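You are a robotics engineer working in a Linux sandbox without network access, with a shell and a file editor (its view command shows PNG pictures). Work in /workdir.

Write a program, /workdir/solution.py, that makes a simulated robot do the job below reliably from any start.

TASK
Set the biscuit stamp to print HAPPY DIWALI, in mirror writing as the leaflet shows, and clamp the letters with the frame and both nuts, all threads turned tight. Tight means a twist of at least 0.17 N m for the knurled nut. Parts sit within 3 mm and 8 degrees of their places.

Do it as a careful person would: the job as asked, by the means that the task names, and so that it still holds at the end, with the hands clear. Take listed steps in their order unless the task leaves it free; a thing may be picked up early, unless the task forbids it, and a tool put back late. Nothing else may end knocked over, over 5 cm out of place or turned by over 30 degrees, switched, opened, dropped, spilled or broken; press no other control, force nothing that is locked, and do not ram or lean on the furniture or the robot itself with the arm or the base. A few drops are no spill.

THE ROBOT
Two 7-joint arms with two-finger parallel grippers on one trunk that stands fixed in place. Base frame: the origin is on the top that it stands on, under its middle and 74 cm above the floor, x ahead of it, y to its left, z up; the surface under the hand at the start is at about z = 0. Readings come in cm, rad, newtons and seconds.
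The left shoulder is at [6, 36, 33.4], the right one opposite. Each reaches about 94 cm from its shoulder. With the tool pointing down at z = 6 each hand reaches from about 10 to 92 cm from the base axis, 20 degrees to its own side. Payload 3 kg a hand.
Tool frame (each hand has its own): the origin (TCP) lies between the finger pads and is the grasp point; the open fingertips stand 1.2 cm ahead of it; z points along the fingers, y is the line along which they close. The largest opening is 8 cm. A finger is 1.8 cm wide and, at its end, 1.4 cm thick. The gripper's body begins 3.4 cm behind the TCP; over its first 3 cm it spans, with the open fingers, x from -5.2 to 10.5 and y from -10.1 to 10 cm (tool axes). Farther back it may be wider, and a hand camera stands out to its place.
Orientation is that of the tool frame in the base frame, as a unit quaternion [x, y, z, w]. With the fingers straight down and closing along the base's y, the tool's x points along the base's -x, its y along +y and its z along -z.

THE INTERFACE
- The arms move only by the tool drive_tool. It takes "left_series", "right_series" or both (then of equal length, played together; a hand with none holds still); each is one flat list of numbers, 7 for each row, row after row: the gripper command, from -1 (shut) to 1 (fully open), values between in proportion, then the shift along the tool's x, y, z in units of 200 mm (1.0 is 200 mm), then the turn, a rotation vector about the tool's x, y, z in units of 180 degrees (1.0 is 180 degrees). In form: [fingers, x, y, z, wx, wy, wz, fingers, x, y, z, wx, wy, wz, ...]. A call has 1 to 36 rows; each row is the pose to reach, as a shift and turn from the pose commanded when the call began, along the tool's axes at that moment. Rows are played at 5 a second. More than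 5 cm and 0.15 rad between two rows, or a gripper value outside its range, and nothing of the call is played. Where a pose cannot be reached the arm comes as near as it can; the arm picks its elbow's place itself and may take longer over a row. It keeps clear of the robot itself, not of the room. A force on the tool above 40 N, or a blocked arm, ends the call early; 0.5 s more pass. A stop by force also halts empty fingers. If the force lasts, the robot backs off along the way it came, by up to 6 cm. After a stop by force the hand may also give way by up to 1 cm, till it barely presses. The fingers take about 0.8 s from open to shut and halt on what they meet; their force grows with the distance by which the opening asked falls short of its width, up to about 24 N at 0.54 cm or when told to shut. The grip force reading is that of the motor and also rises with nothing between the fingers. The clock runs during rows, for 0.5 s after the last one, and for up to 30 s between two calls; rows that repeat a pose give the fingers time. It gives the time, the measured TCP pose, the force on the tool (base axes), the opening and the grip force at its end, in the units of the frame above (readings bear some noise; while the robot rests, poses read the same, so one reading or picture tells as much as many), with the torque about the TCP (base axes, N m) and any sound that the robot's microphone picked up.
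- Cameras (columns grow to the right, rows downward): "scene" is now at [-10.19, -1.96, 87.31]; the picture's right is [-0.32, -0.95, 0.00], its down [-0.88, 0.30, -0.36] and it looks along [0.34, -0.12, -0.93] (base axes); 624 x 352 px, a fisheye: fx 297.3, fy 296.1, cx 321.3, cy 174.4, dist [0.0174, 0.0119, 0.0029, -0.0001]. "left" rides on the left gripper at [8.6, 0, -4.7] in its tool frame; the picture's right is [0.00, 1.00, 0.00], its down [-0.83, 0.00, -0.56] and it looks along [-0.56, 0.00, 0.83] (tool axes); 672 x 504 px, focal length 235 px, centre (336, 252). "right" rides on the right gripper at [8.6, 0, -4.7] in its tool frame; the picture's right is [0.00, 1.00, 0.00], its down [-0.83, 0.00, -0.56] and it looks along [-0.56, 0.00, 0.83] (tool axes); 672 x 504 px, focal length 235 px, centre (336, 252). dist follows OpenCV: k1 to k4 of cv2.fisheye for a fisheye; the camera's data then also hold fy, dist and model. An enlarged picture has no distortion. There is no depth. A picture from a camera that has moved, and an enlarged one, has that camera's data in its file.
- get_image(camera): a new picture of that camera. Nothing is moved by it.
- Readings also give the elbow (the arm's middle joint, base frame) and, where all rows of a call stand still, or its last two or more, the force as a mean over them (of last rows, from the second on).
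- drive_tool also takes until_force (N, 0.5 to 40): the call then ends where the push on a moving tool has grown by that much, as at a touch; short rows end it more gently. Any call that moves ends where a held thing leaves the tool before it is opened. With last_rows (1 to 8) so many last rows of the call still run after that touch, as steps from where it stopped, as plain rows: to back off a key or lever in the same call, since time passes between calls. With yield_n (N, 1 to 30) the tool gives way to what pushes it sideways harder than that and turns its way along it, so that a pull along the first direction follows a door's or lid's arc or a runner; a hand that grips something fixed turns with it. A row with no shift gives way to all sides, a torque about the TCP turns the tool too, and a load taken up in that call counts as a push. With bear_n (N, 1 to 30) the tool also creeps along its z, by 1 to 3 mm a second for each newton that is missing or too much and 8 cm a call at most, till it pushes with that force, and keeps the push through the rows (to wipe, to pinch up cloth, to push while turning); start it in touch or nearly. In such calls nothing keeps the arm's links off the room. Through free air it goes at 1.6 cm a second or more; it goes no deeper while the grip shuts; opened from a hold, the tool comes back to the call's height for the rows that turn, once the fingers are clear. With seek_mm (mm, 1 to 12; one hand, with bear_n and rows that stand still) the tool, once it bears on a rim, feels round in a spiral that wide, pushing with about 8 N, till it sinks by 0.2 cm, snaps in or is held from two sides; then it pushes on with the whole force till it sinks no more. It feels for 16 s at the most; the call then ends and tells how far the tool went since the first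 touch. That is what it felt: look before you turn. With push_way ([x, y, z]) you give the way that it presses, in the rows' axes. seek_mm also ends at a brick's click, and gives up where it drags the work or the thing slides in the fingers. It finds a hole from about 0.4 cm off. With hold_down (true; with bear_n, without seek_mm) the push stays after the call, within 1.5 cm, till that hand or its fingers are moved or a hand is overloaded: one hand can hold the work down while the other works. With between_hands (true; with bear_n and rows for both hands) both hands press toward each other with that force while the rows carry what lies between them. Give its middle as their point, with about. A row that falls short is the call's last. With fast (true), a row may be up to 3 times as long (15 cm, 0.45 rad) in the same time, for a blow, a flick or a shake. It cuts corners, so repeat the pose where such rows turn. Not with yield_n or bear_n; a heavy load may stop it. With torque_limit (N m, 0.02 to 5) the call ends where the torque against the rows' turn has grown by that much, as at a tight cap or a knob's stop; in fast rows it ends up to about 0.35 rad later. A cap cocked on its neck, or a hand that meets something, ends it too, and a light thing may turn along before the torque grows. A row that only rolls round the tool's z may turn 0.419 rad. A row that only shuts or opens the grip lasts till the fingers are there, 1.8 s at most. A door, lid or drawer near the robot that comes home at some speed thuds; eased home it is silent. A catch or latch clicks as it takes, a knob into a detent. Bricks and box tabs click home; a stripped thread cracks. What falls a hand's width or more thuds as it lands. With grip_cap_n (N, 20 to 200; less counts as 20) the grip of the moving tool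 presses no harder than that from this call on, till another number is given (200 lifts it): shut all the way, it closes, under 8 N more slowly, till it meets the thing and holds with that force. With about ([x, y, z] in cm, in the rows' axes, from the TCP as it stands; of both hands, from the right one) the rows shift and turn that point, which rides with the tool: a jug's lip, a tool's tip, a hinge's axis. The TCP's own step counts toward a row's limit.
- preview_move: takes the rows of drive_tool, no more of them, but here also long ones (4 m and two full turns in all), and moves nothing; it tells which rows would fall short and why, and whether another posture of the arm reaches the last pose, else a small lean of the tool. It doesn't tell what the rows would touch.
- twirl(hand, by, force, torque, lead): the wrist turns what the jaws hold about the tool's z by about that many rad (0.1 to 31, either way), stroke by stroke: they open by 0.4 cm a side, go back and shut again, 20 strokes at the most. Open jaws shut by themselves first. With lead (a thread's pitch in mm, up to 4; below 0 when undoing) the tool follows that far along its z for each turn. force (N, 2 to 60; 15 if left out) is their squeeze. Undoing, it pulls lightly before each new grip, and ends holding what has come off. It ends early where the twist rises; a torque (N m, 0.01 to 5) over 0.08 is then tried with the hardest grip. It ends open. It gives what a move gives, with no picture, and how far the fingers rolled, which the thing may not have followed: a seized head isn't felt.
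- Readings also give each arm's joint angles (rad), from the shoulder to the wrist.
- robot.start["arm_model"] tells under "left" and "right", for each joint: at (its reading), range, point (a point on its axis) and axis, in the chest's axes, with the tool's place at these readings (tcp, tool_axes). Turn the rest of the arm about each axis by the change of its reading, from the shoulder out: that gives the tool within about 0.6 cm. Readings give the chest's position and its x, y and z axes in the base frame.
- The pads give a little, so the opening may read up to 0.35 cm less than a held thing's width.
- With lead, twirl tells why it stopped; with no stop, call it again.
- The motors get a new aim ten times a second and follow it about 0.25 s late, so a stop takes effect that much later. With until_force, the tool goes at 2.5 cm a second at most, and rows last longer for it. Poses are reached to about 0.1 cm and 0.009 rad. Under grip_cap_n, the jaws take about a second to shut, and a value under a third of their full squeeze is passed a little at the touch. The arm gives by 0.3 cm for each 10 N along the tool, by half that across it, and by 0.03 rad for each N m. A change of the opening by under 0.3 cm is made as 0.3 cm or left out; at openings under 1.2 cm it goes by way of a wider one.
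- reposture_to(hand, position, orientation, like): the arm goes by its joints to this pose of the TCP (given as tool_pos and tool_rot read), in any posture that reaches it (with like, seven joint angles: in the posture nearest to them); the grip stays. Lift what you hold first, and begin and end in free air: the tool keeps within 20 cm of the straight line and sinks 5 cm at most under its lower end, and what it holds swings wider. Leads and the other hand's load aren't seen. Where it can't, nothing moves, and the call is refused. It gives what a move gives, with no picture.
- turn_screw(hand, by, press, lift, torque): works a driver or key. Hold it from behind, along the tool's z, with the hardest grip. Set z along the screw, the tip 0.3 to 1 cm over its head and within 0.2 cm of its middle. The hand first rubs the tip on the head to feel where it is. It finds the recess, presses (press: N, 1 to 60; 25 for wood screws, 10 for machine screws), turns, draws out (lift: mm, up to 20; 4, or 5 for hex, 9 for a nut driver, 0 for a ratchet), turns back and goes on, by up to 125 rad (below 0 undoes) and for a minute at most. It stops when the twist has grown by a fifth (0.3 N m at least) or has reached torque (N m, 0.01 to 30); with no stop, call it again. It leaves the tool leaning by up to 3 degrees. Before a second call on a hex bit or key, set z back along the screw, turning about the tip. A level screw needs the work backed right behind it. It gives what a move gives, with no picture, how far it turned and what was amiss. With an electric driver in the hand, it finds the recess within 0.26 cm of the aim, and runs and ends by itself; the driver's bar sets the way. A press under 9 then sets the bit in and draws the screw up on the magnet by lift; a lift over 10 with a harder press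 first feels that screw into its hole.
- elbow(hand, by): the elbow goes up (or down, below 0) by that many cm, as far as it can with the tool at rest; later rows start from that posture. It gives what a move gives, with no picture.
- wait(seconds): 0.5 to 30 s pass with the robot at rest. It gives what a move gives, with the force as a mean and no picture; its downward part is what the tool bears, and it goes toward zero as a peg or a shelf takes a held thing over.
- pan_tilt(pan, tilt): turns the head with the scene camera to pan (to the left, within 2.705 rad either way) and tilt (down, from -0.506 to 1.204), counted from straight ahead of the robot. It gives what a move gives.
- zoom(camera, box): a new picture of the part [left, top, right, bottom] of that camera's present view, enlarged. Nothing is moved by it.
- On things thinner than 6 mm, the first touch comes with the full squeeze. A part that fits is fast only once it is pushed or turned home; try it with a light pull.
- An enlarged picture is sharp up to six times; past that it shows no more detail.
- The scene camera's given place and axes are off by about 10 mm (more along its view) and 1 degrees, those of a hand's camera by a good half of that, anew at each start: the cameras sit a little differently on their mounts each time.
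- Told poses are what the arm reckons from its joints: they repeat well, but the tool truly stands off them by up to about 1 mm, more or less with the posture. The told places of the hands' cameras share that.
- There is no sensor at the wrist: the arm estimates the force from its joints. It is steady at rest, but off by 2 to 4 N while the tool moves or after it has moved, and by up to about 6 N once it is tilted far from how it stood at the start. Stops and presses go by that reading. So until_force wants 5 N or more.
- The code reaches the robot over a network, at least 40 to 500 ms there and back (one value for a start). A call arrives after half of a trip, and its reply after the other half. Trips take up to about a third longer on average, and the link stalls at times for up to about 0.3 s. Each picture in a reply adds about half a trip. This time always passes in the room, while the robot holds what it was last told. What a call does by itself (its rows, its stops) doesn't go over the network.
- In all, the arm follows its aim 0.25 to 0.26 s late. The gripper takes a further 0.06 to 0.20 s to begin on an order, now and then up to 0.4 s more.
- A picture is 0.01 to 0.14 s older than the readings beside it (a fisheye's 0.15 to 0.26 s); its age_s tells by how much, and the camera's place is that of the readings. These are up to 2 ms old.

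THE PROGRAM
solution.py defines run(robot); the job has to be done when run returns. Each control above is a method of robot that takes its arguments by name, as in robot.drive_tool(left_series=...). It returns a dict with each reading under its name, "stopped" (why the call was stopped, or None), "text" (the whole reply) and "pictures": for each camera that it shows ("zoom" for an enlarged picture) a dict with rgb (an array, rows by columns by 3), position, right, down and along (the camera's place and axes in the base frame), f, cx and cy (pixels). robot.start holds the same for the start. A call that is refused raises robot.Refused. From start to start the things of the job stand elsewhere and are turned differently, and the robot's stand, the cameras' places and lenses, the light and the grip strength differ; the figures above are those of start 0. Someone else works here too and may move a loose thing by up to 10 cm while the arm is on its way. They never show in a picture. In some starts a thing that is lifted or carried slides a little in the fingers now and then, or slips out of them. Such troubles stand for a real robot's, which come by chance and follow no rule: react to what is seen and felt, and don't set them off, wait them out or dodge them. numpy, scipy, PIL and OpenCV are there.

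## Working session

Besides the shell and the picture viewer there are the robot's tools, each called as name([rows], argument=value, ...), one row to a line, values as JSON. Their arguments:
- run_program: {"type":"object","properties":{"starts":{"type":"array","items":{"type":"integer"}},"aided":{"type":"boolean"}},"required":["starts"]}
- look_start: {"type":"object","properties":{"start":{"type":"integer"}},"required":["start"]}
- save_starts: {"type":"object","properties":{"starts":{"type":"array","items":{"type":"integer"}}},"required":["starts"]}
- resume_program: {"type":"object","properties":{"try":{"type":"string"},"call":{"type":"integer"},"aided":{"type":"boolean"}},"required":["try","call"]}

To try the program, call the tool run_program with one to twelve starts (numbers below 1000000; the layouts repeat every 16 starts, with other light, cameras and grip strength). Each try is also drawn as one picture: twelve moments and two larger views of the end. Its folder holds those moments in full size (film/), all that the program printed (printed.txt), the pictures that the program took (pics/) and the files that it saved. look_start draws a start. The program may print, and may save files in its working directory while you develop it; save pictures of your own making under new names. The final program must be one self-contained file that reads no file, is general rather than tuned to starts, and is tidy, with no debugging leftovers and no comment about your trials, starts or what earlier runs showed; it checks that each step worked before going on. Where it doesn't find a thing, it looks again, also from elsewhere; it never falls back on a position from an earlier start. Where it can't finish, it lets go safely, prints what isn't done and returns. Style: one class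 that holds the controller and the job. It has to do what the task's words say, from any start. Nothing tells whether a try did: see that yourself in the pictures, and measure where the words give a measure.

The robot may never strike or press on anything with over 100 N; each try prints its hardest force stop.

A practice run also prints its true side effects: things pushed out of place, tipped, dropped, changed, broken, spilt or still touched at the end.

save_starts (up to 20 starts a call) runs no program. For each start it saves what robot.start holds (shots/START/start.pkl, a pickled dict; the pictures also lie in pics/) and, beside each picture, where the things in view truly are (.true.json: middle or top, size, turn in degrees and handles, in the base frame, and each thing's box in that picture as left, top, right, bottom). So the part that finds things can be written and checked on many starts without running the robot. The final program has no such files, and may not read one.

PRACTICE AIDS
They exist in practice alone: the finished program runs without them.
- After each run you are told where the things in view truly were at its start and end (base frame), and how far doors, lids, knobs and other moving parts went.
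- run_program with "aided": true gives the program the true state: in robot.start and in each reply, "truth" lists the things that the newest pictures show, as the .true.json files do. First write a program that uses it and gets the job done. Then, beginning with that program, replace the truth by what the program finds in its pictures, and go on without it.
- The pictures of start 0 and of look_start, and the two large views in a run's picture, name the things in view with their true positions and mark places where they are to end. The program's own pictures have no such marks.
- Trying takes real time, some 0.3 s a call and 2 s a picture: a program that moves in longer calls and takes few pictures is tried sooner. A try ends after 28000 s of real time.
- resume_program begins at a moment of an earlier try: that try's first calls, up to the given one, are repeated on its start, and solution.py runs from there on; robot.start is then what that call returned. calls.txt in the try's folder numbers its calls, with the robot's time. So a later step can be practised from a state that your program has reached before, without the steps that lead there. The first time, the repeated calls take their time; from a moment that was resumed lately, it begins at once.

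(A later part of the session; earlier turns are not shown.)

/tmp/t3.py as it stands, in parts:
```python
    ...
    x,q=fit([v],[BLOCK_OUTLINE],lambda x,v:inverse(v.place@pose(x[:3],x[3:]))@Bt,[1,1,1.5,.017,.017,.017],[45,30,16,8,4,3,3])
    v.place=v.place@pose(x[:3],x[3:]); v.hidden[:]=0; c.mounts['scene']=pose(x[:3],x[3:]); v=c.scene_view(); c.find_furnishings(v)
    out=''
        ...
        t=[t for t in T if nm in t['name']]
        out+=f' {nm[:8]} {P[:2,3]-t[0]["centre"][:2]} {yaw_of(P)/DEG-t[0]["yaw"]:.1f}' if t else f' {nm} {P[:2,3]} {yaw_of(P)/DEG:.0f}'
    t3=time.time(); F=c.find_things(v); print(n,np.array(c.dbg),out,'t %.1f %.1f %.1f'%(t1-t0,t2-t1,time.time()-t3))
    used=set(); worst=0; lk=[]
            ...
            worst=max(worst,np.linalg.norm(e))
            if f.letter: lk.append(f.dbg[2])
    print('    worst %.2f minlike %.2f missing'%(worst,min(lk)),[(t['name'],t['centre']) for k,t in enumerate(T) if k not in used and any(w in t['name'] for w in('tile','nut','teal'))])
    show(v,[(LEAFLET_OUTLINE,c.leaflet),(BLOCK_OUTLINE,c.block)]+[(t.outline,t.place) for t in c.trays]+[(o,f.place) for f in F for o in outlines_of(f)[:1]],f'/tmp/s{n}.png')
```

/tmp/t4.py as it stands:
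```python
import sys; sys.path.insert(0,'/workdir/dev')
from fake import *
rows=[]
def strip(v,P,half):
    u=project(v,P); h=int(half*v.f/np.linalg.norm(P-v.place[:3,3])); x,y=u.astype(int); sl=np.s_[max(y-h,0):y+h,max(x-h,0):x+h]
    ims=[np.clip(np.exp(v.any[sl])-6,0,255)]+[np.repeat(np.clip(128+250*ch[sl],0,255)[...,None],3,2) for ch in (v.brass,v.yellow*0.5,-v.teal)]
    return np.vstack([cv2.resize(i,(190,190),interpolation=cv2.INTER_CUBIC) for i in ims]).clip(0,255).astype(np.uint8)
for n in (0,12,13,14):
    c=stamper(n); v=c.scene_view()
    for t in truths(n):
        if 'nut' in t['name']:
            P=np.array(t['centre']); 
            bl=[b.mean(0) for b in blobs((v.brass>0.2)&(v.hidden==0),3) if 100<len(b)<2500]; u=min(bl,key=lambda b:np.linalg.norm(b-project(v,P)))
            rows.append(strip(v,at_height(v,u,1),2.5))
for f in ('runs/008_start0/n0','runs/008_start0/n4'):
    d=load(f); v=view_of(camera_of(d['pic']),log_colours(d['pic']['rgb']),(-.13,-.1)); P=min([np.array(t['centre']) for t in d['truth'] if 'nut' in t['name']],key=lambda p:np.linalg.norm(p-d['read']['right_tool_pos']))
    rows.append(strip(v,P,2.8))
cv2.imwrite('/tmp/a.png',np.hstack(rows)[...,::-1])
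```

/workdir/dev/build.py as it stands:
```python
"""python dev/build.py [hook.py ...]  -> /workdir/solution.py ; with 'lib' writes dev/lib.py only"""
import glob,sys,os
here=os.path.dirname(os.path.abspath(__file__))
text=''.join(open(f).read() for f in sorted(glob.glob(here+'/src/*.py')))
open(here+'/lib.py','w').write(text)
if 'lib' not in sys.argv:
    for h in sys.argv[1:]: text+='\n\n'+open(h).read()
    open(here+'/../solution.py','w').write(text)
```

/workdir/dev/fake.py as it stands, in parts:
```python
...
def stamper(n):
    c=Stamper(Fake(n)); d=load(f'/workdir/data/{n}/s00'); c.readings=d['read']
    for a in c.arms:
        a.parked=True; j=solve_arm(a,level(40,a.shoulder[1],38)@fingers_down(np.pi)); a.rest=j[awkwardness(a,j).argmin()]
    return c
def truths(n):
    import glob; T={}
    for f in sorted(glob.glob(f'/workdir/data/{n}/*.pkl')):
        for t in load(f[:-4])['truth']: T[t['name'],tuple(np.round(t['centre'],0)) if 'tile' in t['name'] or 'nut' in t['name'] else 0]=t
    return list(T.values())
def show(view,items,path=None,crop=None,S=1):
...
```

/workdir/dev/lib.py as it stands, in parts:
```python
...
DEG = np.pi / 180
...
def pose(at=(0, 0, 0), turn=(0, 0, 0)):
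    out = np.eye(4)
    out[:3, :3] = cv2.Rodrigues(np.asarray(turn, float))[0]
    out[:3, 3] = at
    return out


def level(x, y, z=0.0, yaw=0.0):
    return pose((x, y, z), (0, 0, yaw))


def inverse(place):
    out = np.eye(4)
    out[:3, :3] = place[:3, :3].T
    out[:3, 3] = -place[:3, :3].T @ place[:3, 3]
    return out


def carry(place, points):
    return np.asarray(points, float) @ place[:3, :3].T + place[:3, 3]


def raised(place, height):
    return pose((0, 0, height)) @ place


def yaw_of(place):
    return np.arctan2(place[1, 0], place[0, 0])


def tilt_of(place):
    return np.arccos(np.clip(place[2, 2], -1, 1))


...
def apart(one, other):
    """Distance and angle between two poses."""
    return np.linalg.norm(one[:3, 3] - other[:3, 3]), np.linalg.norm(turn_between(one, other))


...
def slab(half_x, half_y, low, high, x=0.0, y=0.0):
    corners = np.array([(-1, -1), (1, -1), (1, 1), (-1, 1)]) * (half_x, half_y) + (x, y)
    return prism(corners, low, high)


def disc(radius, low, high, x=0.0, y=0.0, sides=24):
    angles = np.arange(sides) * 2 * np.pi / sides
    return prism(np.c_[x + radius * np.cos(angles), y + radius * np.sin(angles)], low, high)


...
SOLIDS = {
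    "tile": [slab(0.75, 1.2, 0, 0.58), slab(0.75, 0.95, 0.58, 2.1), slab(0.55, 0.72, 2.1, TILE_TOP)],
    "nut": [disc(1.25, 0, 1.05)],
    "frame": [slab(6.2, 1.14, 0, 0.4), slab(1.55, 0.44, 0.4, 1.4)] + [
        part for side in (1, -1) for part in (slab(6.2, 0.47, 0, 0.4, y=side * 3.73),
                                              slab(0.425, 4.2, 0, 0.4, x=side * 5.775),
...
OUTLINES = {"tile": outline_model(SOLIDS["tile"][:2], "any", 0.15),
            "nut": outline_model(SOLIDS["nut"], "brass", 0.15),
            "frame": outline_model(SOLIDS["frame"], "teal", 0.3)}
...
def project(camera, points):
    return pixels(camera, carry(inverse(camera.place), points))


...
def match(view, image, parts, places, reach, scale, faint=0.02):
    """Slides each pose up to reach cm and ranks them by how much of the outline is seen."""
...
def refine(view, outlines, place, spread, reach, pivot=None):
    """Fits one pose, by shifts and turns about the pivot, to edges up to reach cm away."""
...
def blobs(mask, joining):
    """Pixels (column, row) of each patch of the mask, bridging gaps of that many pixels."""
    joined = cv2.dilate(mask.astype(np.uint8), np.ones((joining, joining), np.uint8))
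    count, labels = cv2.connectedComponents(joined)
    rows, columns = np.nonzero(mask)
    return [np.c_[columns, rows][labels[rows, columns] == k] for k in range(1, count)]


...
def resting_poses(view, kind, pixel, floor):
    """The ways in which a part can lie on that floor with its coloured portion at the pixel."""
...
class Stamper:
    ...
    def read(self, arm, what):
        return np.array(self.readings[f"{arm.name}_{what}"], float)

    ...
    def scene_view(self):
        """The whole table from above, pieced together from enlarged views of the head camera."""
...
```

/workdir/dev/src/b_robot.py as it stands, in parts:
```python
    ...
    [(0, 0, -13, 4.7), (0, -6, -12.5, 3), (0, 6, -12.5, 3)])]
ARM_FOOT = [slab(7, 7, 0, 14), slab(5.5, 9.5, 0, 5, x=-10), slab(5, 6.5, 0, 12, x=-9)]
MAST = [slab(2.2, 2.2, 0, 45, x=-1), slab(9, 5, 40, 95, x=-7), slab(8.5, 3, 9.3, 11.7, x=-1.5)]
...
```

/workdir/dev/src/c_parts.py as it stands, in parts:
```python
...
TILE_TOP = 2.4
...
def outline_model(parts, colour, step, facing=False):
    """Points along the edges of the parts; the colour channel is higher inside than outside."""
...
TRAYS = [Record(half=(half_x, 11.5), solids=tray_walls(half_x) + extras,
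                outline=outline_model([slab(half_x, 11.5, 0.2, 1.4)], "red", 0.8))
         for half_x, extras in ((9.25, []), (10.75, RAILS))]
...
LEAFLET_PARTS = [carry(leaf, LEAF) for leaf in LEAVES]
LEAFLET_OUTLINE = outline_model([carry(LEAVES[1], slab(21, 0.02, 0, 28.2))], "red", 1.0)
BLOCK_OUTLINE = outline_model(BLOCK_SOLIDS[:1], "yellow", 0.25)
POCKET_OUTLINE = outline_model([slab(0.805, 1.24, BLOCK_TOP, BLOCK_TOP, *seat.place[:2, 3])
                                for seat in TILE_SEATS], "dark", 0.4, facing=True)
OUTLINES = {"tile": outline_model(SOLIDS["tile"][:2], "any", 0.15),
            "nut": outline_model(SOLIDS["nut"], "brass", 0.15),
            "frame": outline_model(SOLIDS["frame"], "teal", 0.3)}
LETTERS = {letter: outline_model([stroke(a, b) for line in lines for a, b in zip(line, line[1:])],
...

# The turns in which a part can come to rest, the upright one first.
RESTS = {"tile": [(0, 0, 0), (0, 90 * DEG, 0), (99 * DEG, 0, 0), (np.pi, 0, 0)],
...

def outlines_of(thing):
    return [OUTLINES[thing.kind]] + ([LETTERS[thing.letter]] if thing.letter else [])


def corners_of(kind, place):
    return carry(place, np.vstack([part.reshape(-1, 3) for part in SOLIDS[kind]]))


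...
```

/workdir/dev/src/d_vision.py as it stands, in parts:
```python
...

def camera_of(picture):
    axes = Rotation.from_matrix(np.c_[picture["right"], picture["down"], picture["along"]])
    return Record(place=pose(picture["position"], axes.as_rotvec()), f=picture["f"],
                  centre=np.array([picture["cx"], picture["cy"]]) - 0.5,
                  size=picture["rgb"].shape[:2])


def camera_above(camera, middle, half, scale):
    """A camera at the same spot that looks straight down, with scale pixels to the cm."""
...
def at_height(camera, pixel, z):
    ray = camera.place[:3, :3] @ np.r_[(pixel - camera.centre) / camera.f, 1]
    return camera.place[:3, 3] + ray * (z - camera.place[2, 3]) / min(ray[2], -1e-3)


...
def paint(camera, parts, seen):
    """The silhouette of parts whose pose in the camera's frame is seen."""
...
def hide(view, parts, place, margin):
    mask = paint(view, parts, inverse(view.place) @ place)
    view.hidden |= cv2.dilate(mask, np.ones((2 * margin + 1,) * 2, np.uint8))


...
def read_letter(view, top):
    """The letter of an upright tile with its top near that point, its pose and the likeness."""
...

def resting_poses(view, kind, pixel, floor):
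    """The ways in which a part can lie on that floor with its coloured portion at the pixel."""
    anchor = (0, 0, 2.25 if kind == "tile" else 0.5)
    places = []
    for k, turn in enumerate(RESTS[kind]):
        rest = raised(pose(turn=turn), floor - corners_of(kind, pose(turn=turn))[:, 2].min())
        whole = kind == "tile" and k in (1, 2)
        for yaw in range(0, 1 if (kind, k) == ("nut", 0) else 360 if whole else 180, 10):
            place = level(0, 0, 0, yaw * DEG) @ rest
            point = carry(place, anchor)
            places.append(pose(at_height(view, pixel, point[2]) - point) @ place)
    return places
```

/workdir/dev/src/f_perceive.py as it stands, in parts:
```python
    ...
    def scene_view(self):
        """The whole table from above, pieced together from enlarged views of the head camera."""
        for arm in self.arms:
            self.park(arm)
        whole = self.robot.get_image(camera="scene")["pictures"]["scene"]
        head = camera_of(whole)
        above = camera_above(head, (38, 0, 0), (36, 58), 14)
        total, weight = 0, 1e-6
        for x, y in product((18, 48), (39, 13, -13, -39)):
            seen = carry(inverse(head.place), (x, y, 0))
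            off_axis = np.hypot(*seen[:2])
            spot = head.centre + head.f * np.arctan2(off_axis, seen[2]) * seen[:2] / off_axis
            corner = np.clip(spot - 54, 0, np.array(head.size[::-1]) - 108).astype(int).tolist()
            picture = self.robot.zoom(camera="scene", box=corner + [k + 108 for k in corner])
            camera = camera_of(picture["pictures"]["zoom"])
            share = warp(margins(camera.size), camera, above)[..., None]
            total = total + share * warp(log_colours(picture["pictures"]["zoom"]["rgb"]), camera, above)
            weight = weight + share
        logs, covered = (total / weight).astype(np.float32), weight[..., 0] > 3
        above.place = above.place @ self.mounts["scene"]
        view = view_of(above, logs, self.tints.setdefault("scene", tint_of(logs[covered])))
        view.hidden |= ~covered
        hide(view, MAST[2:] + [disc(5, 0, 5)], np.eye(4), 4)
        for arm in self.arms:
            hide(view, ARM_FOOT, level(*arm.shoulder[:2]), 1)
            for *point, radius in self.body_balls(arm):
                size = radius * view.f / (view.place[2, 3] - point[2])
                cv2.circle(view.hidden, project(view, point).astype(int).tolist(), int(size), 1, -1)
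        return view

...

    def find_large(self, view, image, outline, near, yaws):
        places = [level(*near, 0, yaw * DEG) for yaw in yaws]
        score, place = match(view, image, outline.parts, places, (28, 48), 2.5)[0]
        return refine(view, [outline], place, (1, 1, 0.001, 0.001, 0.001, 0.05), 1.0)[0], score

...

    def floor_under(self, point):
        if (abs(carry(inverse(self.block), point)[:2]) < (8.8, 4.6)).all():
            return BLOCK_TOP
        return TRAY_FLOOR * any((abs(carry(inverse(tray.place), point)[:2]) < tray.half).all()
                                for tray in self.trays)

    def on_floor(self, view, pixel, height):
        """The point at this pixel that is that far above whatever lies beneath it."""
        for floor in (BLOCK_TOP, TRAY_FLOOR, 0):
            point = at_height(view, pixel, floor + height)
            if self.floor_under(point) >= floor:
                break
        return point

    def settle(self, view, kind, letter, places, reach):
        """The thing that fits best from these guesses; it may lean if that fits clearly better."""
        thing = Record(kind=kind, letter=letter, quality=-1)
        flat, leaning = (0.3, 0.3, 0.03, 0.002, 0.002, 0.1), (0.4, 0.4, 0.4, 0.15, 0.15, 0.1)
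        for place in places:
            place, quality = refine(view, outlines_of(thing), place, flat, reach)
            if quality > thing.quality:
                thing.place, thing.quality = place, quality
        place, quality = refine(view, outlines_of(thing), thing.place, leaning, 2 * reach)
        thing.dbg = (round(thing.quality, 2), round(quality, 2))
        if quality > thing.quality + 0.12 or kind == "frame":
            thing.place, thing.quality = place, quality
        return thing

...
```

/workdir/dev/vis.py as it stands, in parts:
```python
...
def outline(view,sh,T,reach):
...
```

View /tmp/a.png

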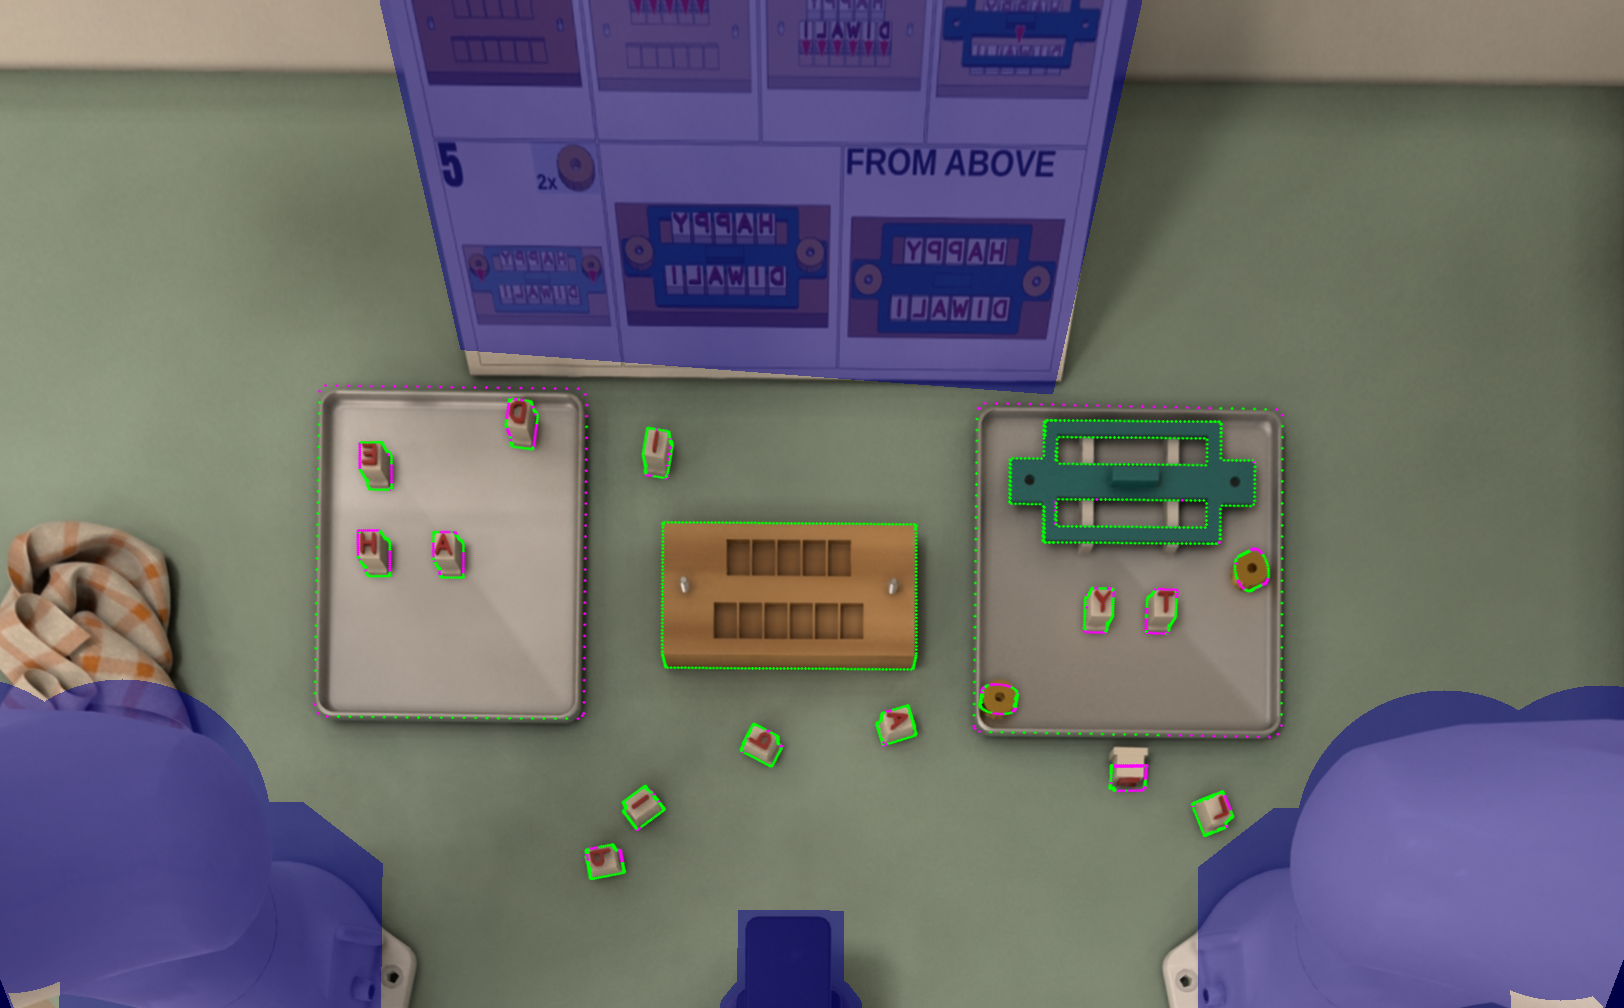

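```bash
cd /workdir; ls runs/009*/*.pkl runs/008*/*.pkl | tr '\n' ' '; sed -i 's#runs/008_start0/n#runs/009_start0/n#g' /tmp/t4.py; python /tmp/t4.py
```

```text
runs/008_start0/cal.pkl runs/008_start0/cal0.pkl runs/008_start0/cal1.pkl runs/008_start0/cal2.pkl runs/008_start0/cal3.pkl runs/008_start0/t0.pkl runs/008_start0/t1.pkl runs/008_start0/t2.pkl runs/008_start0/t3.pkl runs/008_start0/t4.pkl runs/008_start0/t5.pkl runs/008_start0/t6.pkl runs/009_start0/n0.pkl runs/009_start0/n1.pkl runs/009_start0/n2.pkl runs/009_start0/n3.pkl runs/009_start0/n4.pkl runs/009_start0/n5.pkl runs/009_start0/n60.pkl runs/009_start0/n61.pkl runs/009_start0/n62.pkl runs/009_start0/n7.pkl Traceback (most recent call last):
  File "/tmp/t4.py", line 17, in <module>
    rows.append(strip(v,P,2.8))
                ~~~~~^^^^^^^^^
  File "/tmp/t4.py", line 7, in strip
    return np.vstack([cv2.resize(i,(190,190),interpolation=cv2.INTER_CUBIC) for i in ims]).clip(0,255).astype(np.uint8)
                      ~~~~~~~~~~^^^^^^^^^^^^^^^^^^^^^^^^^^^^^^^^^^^^^^^^^^^
cv2.error: OpenCV(4.12.0) /io/opencv/modules/imgproc/src/resize.cpp:4208: error: (-215:Assertion failed) !ssize.empty() in function 'resize'
```

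```bash
cd /workdir; sed -i 's#runs/009_start0/n#runs/010_start0/n#g' /tmp/t4.py; python /tmp/t4.py
```

```text
(no output)
```

View /tmp/a.png

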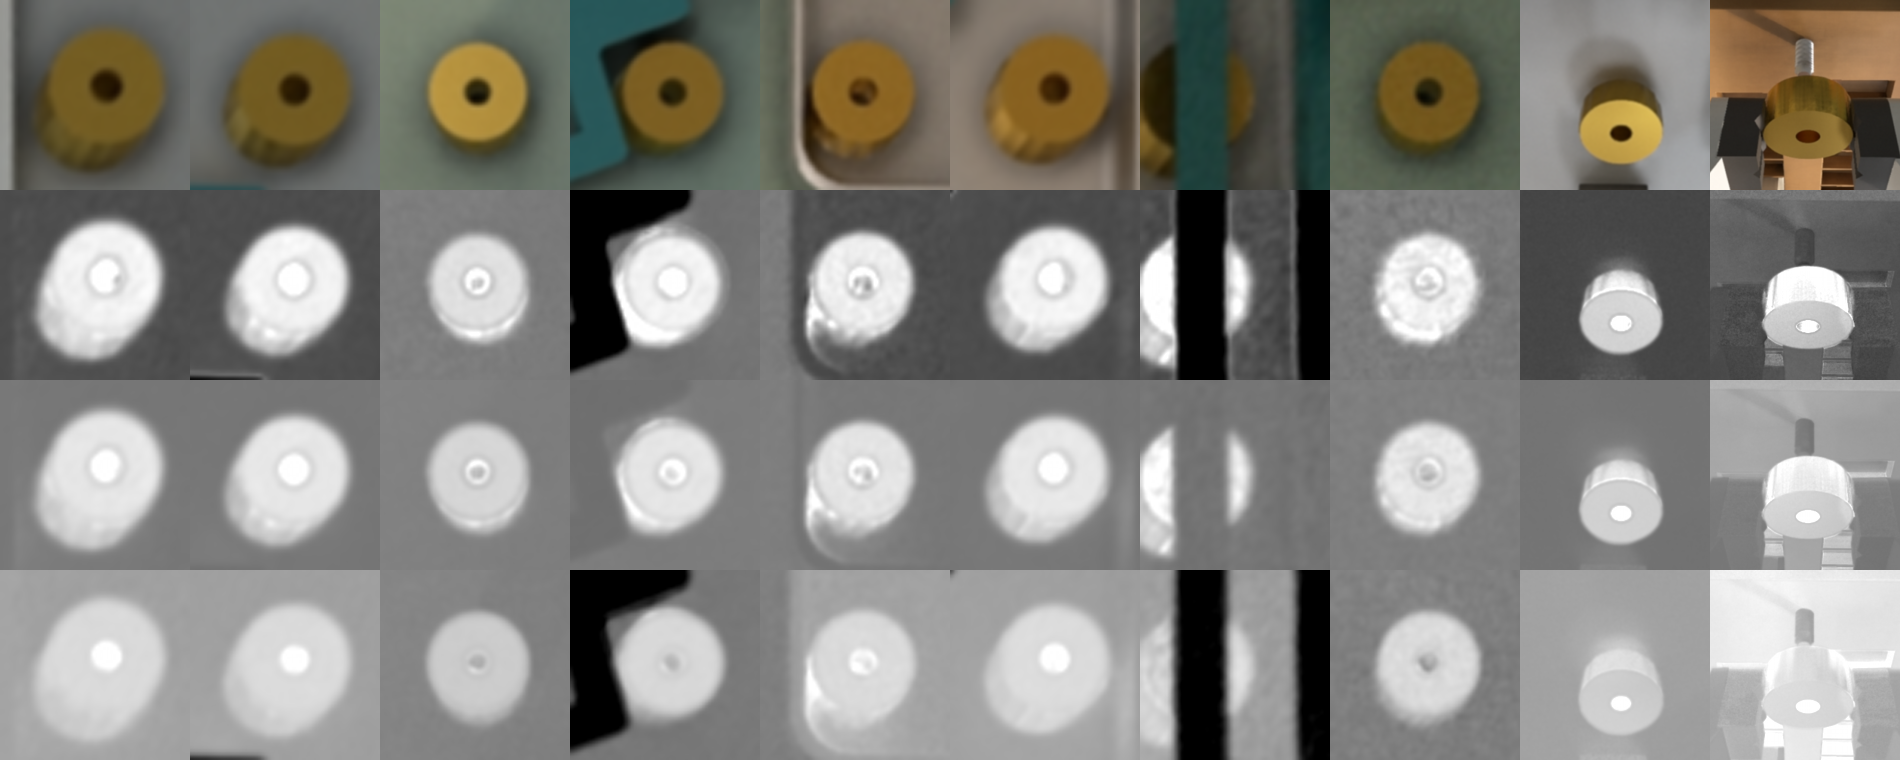

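```bash
cd /workdir; cat > /tmp/t5.py <<'EOF'
import sys; sys.path.insert(0,'/workdir/dev')
from fake import *
out=[]
for n in (0,12):
    c=stamper(n); v=c.scene_view()
    for t in truths(n):
        if 'nut' in t['name']:
            P=np.array(t['centre']); fl=t['foot_top_z'][0]
            bl=[b for b in blobs((v.brass>0.2)&(v.hidden==0),3) if 100<len(b)<2500]; b=min(bl,key=lambda b:np.linalg.norm(b.mean(0)-project(v,P))); u=(b.min(0)+b.max(0))/2
            pl=resting_poses(v,'nut',u,fl); r=match(v,v.brass>0.2,SOLIDS['nut'],pl,0.6,12); print([(round(s,2),round(tilt_of(p)/DEG)) for s,p in r[:3]],[round(s,2) for s,p in r if tilt_of(p)<.1])
            T,q=refine(v,[OUTLINES['nut']],pl[0],(0.3, 0.3, 0.03, 0.002, 0.002, 0.1),0.2); print(q)
            im=show(v,[(OUTLINES['nut'],T)],S=1); x,y=u.astype(int); S=8
            cr=cv2.resize(np.clip(np.exp(v.any)-6,0,255).astype(np.uint8)[y-28:y+28,x-28:x+28],None,fx=S,fy=S,interpolation=cv2.INTER_CUBIC)
            for ring in SOLIDS['nut'][0]: cv2.polylines(cr,[(((project(v,carry(T,ring))-[x-28,y-28])+.5)*S-.5).round().astype(np.int32)],True,(0,255,0),1)
            out.append(cr)
cv2.imwrite('/tmp/a.png',np.hstack(out)[...,::-1])
EOF
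python /tmp/t5.py
```

```text
[(np.float32(0.78), 90), (np.float32(0.78), 0), (np.float32(0.78), 90)] [np.float32(0.78)]
0.8362069129943848
[(np.float32(0.77), 90), (np.float32(0.75), 0), (np.float32(0.74), 90)] [np.float32(0.75)]
0.8159999847412109
[(np.float32(0.83), 0), (np.float32(0.56), 90), (np.float32(0.56), 90)] [np.float32(0.83)]
0.738735020160675
[(np.float32(0.79), 90), (np.float32(0.77), 90), (np.float32(0.74), 90)] [np.float32(0.74)]
0.7165354490280151
```

View /tmp/a.png

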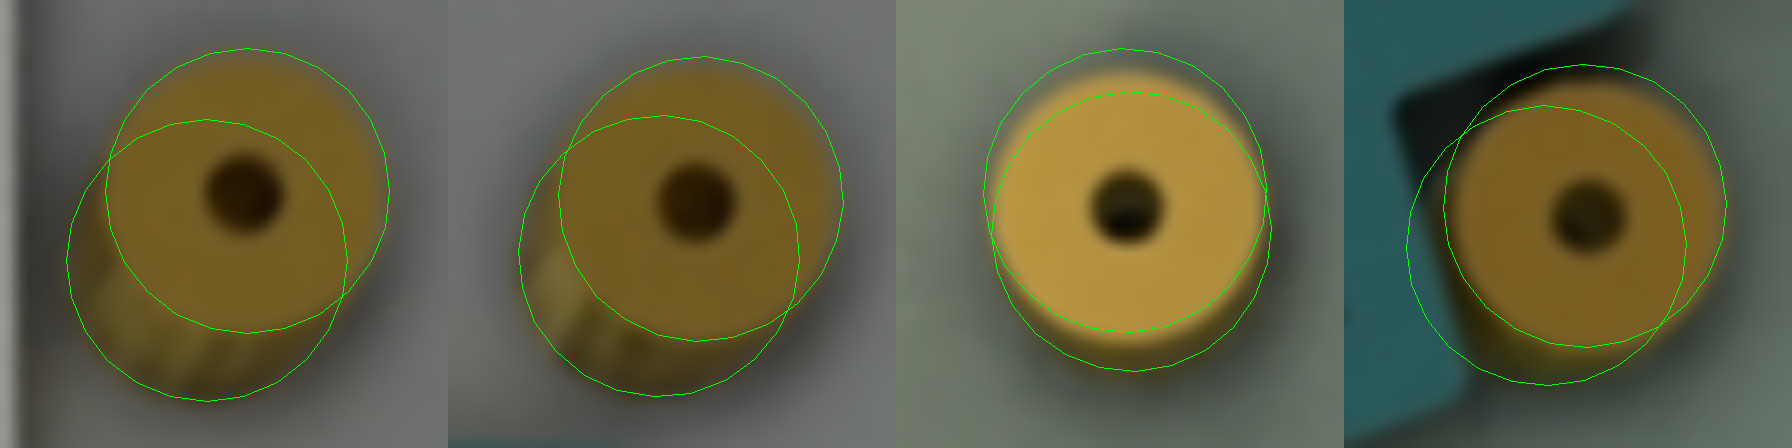

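```bash
cd /workdir/dev/src; python - <<'EOF'
s=open('b_robot.py').read()
s=s.replace("slab(5.5, 9.5, 0, 5, x=-10)","slab(9, 9.5, -2, 3, x=-6.5)")
open('b_robot.py','w').write(s)
s=open('c_parts.py').read()
s=s.replace('''OUTLINES = {"tile": outline_model(SOLIDS["tile"][:2], "any", 0.15),
            "nut": outline_model(SOLIDS["nut"], "brass", 0.15),
            "frame": outline_model(SOLIDS["frame"], "teal", 0.3)}''','''OUTLINES = {"tile": [outline_model(SOLIDS["tile"][:2], "any", 0.15)],
            "nut": [outline_model([disc(1.2, 0, 1.02)], "brass", 0.3),
                    outline_model([disc(0.33, 1.02, 1.02, sides=12)], "dark", 0.3)],
            "frame": [outline_model(SOLIDS["frame"], "teal", 0.3)]}''')
s=s.replace("return [OUTLINES[thing.kind]] + (","return OUTLINES[thing.kind] + (")
s=s.replace("slab(half_x, 11.5, 0.2, 1.4)]","slab(half_x - 0.1, 11.4, 1.3, 1.4)]")
open('c_parts.py','w').write(s)
s=open('d_vision.py').read()
a=s.index('def resting_poses')
s=s[:a]+'''def resting_poses(view, kind, pixel, floor):
    """The ways in which a part can lie on that floor with its coloured portion at the pixel."""
    anchor = (0, 0, 2.25 if kind == "tile" else 0.5)
    places = []
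    for turn, yaws in RESTS[kind]:
        rest = raised(pose(turn=turn), floor - corners_of(kind, pose(turn=turn))[:, 2].min())
        for yaw in range(0, yaws, 10):
            place = level(0, 0, 0, yaw * DEG) @ rest
            point = carry(place, anchor)
            places.append(pose(at_height(view, pixel, point[2]) - point) @ place)
    return places


def settle(view, kind, letter, places, reach):
    """The thing that fits best from these guesses. From close by, it may also be found leaning."""
    thing = Record(kind=kind, letter=letter, quality=-1,
                   close=np.linalg.norm(places[0][:3, 3] - view.place[:3, 3]) < 20)
    for place in places:
        place, quality = refine(view, outlines_of(thing), place, LYING, reach)
        quality -= 0.1 * (tilt_of(place) > 1)
        if quality > thing.quality:
            thing.place, thing.quality = place, quality
    thing.dbg = (round(thing.quality, 2),)
    if thing.close or kind == "frame":
        spread = (0.4, 0.4, 0.4 if thing.close else 0.02, 0.15, 0.15, 0.1)
        place, quality = refine(view, outlines_of(thing), thing.place, spread, 2 * reach)
        thing.dbg += (round(quality, 2),)
        if quality > thing.quality + 0.15 or kind == "frame":
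            thing.place, thing.quality = place, quality
    return thing
'''
s=s.replace('''def camera_of(picture):''','''# How far the pose of a thing that lies flat may be off its guess: shifts, then turns.
LYING = (0.4, 0.4, 0.02, 0.002, 0.002, 0.08)


def camera_of(picture):''')
open('d_vision.py','w').write(s)
s=open('c_parts.py').read()
a=s.index('# The turns in which'); b=s.index('def outlines_of')
s=s[:a]+'''# The turns in which a part can come to rest, each with the degrees of yaw that look different.
RESTS = {"tile": [((0, 0, 0), 180), ((0, 90 * DEG, 0), 360), ((99 * DEG, 0, 0), 360),
                  ((np.pi, 0, 0), 180)],
         "nut": [((0, 0, 0), 10), ((90 * DEG, 0, 0), 360)]}


'''+s[b:]
open('c_parts.py','w').write(s)
s=open('f_perceive.py').read()
s=s.replace('''        head = camera_of(whole)
        above = camera_above(head, (38, 0, 0), (36, 58), 14)''','''        head = camera_of(whole)
        head.place = self.mounts["scene"] @ head.place
        above = camera_above(head, (39, 0, 0), (38, 60), 14)''')
s=s.replace('''            camera = camera_of(picture["pictures"]["zoom"])
''','''            camera = camera_of(picture["pictures"]["zoom"])
            camera.place = self.mounts["scene"] @ camera.place
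''').replace('''        above.place = above.place @ self.mounts["scene"]
''','')
a=s.index('    def find_large'); b=s.index('    def floor_under')
s=s[:a]+'''    def find_large(self, view, image, outline, near, yaws, least):
        places = [level(*near, 0, yaw * DEG) for yaw in yaws]
        score, place = match(view, image, outline.parts, places, (28, 48), 2.5)[0]
        self.dbg.append(score)
        return refine(view, [outline], place, LYING, 1.2)[0] if score > least else None

    def find_furnishings(self, view):
        """Finds the walls, the leaflet, the trays, the block and the cloth in a scene view."""
        self.dbg = []
        table = (abs(view.red) < 0.1) & (view.teal > -0.3) & (view.hidden == 0)
        rows, columns = np.flatnonzero(table.mean(1) > 0.2), np.flatnonzero(table.mean(0) > 0.1)
        self.walls = np.array([at_height(view, np.array(pixel), 0)[:2] for pixel in
                               ((columns[-1], rows[-1]), (columns[0], rows[0]))])
        self.leaflet = self.find_large(view, view.red, LEAFLET_OUTLINE, (58, 0),
                                       range(-126, -53, 2), 0.15)
        if self.leaflet is not None:
            hide(view, LEAFLET_PARTS, self.leaflet, 3)
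        places = [self.find_large(view, view.red, tray.outline, (36, 0), range(-180, 0, 3), 0.35)
                  for tray in TRAYS]
        self.trays = [Record(**vars(tray), place=place)
                      for tray, place in zip(TRAYS, places) if place is not None]
        wood = (view.teal < -0.2) & (view.yellow > 0.2)
        block = self.find_large(view, wood, BLOCK_OUTLINE, (36, 0), range(-180, 0, 3), 0.5)
        if block is None:
            raise RuntimeError("the stamp block isn't to be seen")
        turns = [block, block @ level(0, 0, 0, np.pi)]
        self.block = (min(turns, key=lambda turn: apart(turn, self.block)[1]) if self.seated else
                      max(turns, key=lambda turn: refine(view, [POCKET_OUTLINE], turn, LYING, 0.2)[1]))
        checks = (wood & (view.red < 0.25) & (view.brass < 0.2) & (view.hidden == 0)
                  & (paint(view, [slab(10, 6, 0, 5)], inverse(view.place) @ block) == 0))
        checks = cv2.morphologyEx(checks.astype(np.uint8), cv2.MORPH_OPEN, np.ones((5, 5), np.uint8))
        self.cloth = []
        for blob in blobs(checks, 70):
            ring = np.array([at_height(view, pixel, 1.5)[:2] for pixel in cv2.convexHull(blob)[:, 0]])
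            if cv2.contourArea(ring.astype(np.float32)) > 30 and (ring < self.walls[1] - 3).all(1).any():
                self.cloth.append(ring)

'''+s[b:]
a=s.index('    def settle('); 
s=s[:a]+'''    def identify(self, view, kind, mask, pixel):
        """The part of that kind whose colour shows at the pixel, or None."""
        if kind == "frame":
            point = self.on_floor(view, pixel, 0.9)
            ranked = match(view, mask, SOLIDS[kind],
                           [level(*point, yaw * DEG) for yaw in range(0, 180, 4)], 5, 4)
            thing = settle(view, kind, None, [ranked[0][1]], 0.6)
            return thing if thing.quality > 0.5 else None
        choices = []
        if kind == "tile":
            letter, place, likeness = read_letter(view, self.on_floor(view, pixel, TILE_TOP))
            if likeness > 0.55:
                choices.append(settle(view, kind, letter, [place], 0.15))
                choices[0].dbg += (round(float(likeness), 2),)
                if choices[0].quality > 0.62:
                    return choices[0]
        places = resting_poses(view, kind, pixel, self.floor_under(self.on_floor(view, pixel, 0.8)))
        ranked = match(view, mask if kind == "nut" else view.any, OUTLINES[kind][0].parts,
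                       places, 0.6, 12)
        upright = next(place for _, place in ranked if tilt_of(place) < 0.1)
        choices.append(settle(view, kind, None, [upright] + [place for _, place in ranked[:4]], 0.2))
        choices[-1].dbg += ("m", round(float(ranked[0][0]), 2), [c.dbg for c in choices[:-1]])
        thing = max(choices, key=lambda thing: thing.quality + 0.1 * bool(thing.letter))
        return thing if thing.quality > 0.3 else None

    def find_things(self, view, wanted):
        """The tiles, the nuts and the frame that the view shows at wanted points."""
        found, scale = [], view.f / view.place[2, 3]
        for kind, mask, least, most in (("tile", view.red > 0.62, 0.04, 2.5),
                                        ("nut", view.brass > 0.2, 1.2, 12),
                                        ("frame", view.teal > 0.22, 15, 200)):
            for blob in blobs(mask & (view.hidden == 0), int(scale * (0.15 if kind == "nut" else 0.5))):
                pixel = (blob.min(0) + blob.max(0)) / 2
                point = self.on_floor(view, pixel, 1.5)
                sides = [at_height(view, pixel + step, point[2]) - point for step in np.eye(2)]
                if least < len(blob) * np.linalg.norm(np.cross(*sides)) < most and wanted(point):
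                    found.append(self.identify(view, kind, mask, pixel))
        return [thing for thing in found if thing]
'''
open('f_perceive.py','w').write(s)
EOF
cd /workdir; python - <<'EOF'
s=open('/tmp/t3.py').read()
s=s.replace("v.place=v.place@pose(x[:3],x[3:]); v.hidden[:]=0; c.mounts['scene']=pose(x[:3],x[3:]);","c.mounts['scene']=v.place@pose(x[:3],x[3:])@inverse(v.place);").replace("c.find_things(v)","c.find_things(v,lambda p:True)").replace("lk.append(f.dbg[2])","lk.append(f.dbg[:2])").replace("minlike %.2f missing'%(worst,min(lk))","min q %.2f like %.2f missing'%(worst,*np.min(lk,0))")
s=s.replace("'t %.1f %.1f %.1f'%(t1-t0,t2-t1,time.time()-t3)","c.walls.ravel().round(0),[(r.min(0).round(),r.max(0).round()) for r in c.cloth]").replace("f' {nm[:8]} {P[:2,3]-t[0][\"centre\"][:2]} {yaw_of(P)/DEG-t[0][\"yaw\"]:.1f}' if t else f' {nm} {P[:2,3]} {yaw_of(P)/DEG:.0f}'","f' {nm[:3]} {np.hypot(*P[:2,3]-t[0][\"centre\"][:2]):.1f}/{yaw_of(P)/DEG-t[0][\"yaw\"]:.1f}' if t else ''").replace(">0.6 or",">0.8 or")
open('/tmp/t3.py','w').write(s)
EOF
python /tmp/t3.py $(seq 0 15) 2>&1 | sed 's/array//g' | cut -c1-230
```

```text
0 [0.33 0.84 0.61 0.97]  lea 0.4/-0.1 fra 0.3/-0.1 blo 0.0/0.0 [  2. -60.  75.  60.] [(([24., 43.]), ([40., 56.]))]
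    worst 0.56 min q 0.69 like 0.83 missing []
1 [0.33 0.78 0.69 0.97]  lea 0.5/-0.1 let 0.2/-0.4 fra 0.1/-0.4 blo 0.0/0.0 [  1. -60.  76.  55.] [(([23., 38.]), ([40., 50.]))]
    worst 0.63 min q 0.74 like 0.77 missing []
2 [0.33 0.83 0.66 0.94]  lea 0.5/0.7 let 0.5/0.8 fra 0.3/0.3 blo 0.0/0.0 [  1. -55.  76.  60.] [(([26., 48.]), ([39., 59.]))]
    worst 0.49 min q 0.72 like 0.71 missing []
3 [0.34 0.85 0.68 0.98]  lea 0.5/0.4 let 0.1/0.4 fra 0.2/-0.0 blo 0.0/0.0 [  1. -60.  75.  55.] [(([25., 38.]), ([40., 50.]))]
    worst 0.28 min q 0.80 like 0.72 missing []
4 [0.34 0.84 0.65 0.94]  lea 0.6/0.7 let 0.1/0.6 fra 0.2/0.1 blo 0.0/-0.0 [  2. -55.  76.  60.] [(([24., 48.]), ([40., 58.]))]
    worst 0.79 min q 0.71 like 0.64 missing []
5 [0.35 0.81 0.67 0.95]  lea 0.5/-0.3 let 0.1/-0.0 fra 0.2/-0.6 blo 0.0/0.0 [  1. -60.  76.  60.] [(([25., 43.]), ([40., 56.]))]
    frame [ 26.55 -36.46   1.1 ] teal frame [-0.35  0.24 -0.7 ] yaw -1 tilt 8/7 (np.float64(0.76), 0.98)
    worst 0.38 min q 0.74 like 0.69 missing []
6 [0.35 0.84 0.68 0.98]  lea 0.5/0.3 let 0.2/0.4 fra 0.3/-0.2 blo 0.0/0.0 [  1. -55.  75.  60.] [(([26., 48.]), ([40., 59.]))]
    worst 0.50 min q 0.72 like 0.70 missing []
7 [0.35 0.82 0.77 0.94]  lea 0.5/-0.4 let 0.2/0.2 fra 0.1/-0.1 blo 0.0/-0.0 [  3. -55.  71.  60.] [(([26., 48.]), ([35., 59.]))]
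    worst 0.51 min q 0.66 like 0.62 missing []
8 [0.35 0.82 0.8  0.94]  lea 0.5/0.1 let 0.2/0.0 fra 0.3/-0.4 blo 0.0/0.0 [  2. -60.  75.  55.] [(([23., 38.]), ([40., 50.]))]
    worst 0.31 min q 0.72 like 0.76 missing []
9 [0.35 0.79 0.76 0.97]  lea 0.5/0.4 let 0.2/0.3 fra 0.3/-0.1 blo 0.0/0.0 [  1. -60.  70.  60.] [(([26., 43.]), ([35., 56.]))]
    worst 0.25 min q 0.70 like 0.76 missing [('knurled nut', [16.4, -39.0, 0.5])]
10 [0.34 0.82 0.69 0.98]  lea 0.5/0.5 let 0.2/0.4 fra 0.3/-0.2 blo 0.0/0.0 [  1. -55.  75.  60.] [(([26., 48.]), ([40., 59.]))]
    worst 0.17 min q 0.72 like 0.68 missing []
11 [0.35 0.78 0.65 0.98]  lea 0.5/0.5 let 0.3/-179.8 fra 0.2/-0.1 blo 0.0/0.0 [  1. -60.  76.  55.] [(([23., 38.]), ([40., 51.]))]
    E tile [33.45 23.8   1.6 ] letter h tile [-0.15  6.1  -0.  ] yaw 4 tilt 0/0 (np.float64(0.86), 0.84)
    tile [ 23.47 -40.89   1.2 ] letter l tile [-0.13  0.21 -0.  ] yaw 0 tilt 0/0 (np.float64(0.97), 'm', 0.35, [])
    worst 0.31 min q 0.75 like 0.65 missing []
12 [0.31 0.79 0.72 0.97]  lea 0.5/0.6 let 0.3/0.3 fra 0.3/-0.5 blo 0.0/-0.0 [  1. -60.  76.  55.] [(([25., 38.]), ([40., 50.]))]
    worst 0.48 min q 0.72 like 0.62 missing []
13 [0.36 0.83 0.73 0.97]  lea 0.4/-0.0 let 0.2/-0.2 fra 0.2/-0.2 blo 0.0/0.0 [  1. -60.  70.  60.] [(([26., 43.]), ([35., 56.]))]
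    tile [ 19.98 -23.77   0.75] letter w tile [-0.12  0.13 -0.05] yaw 0 tilt 90/90 (np.float64(0.69), 'm', 0.69, [(np.float64(0.35), 0.79)])
    worst 0.44 min q 0.70 like 0.78 missing []
14 [0.35 0.84 0.66 0.97]  lea 0.6/0.2 let 0.2/0.1 fra 0.2/0.5 blo 0.0/0.0 [  1. -60.  71.  56.] [(([20., 38.]), ([35., 51.]))]
    frame [ 41.52 -40.13   1.09] teal frame [ 0.32 -0.03 -0.91] yaw 0 tilt 17/17 (np.float64(0.18), 0.97)
    worst 0.24 min q 0.71 like 0.73 missing []
15 [0.31 0.8  0.55 0.96]  lea 0.5/0.1 let 0.2/0.6 fra 45.9/0.7 blo 0.0/0.0 [  1. -55.  76.  60.] [(([26., 48.]), ([40., 59.]))]
    frame [ 52.15 -24.01   1.16] teal frame [ 0.45 -0.01 -0.74] yaw -0 tilt 7/8 (np.float64(0.68), 0.98)
    worst 0.48 min q 0.71 like 0.68 missing []
```

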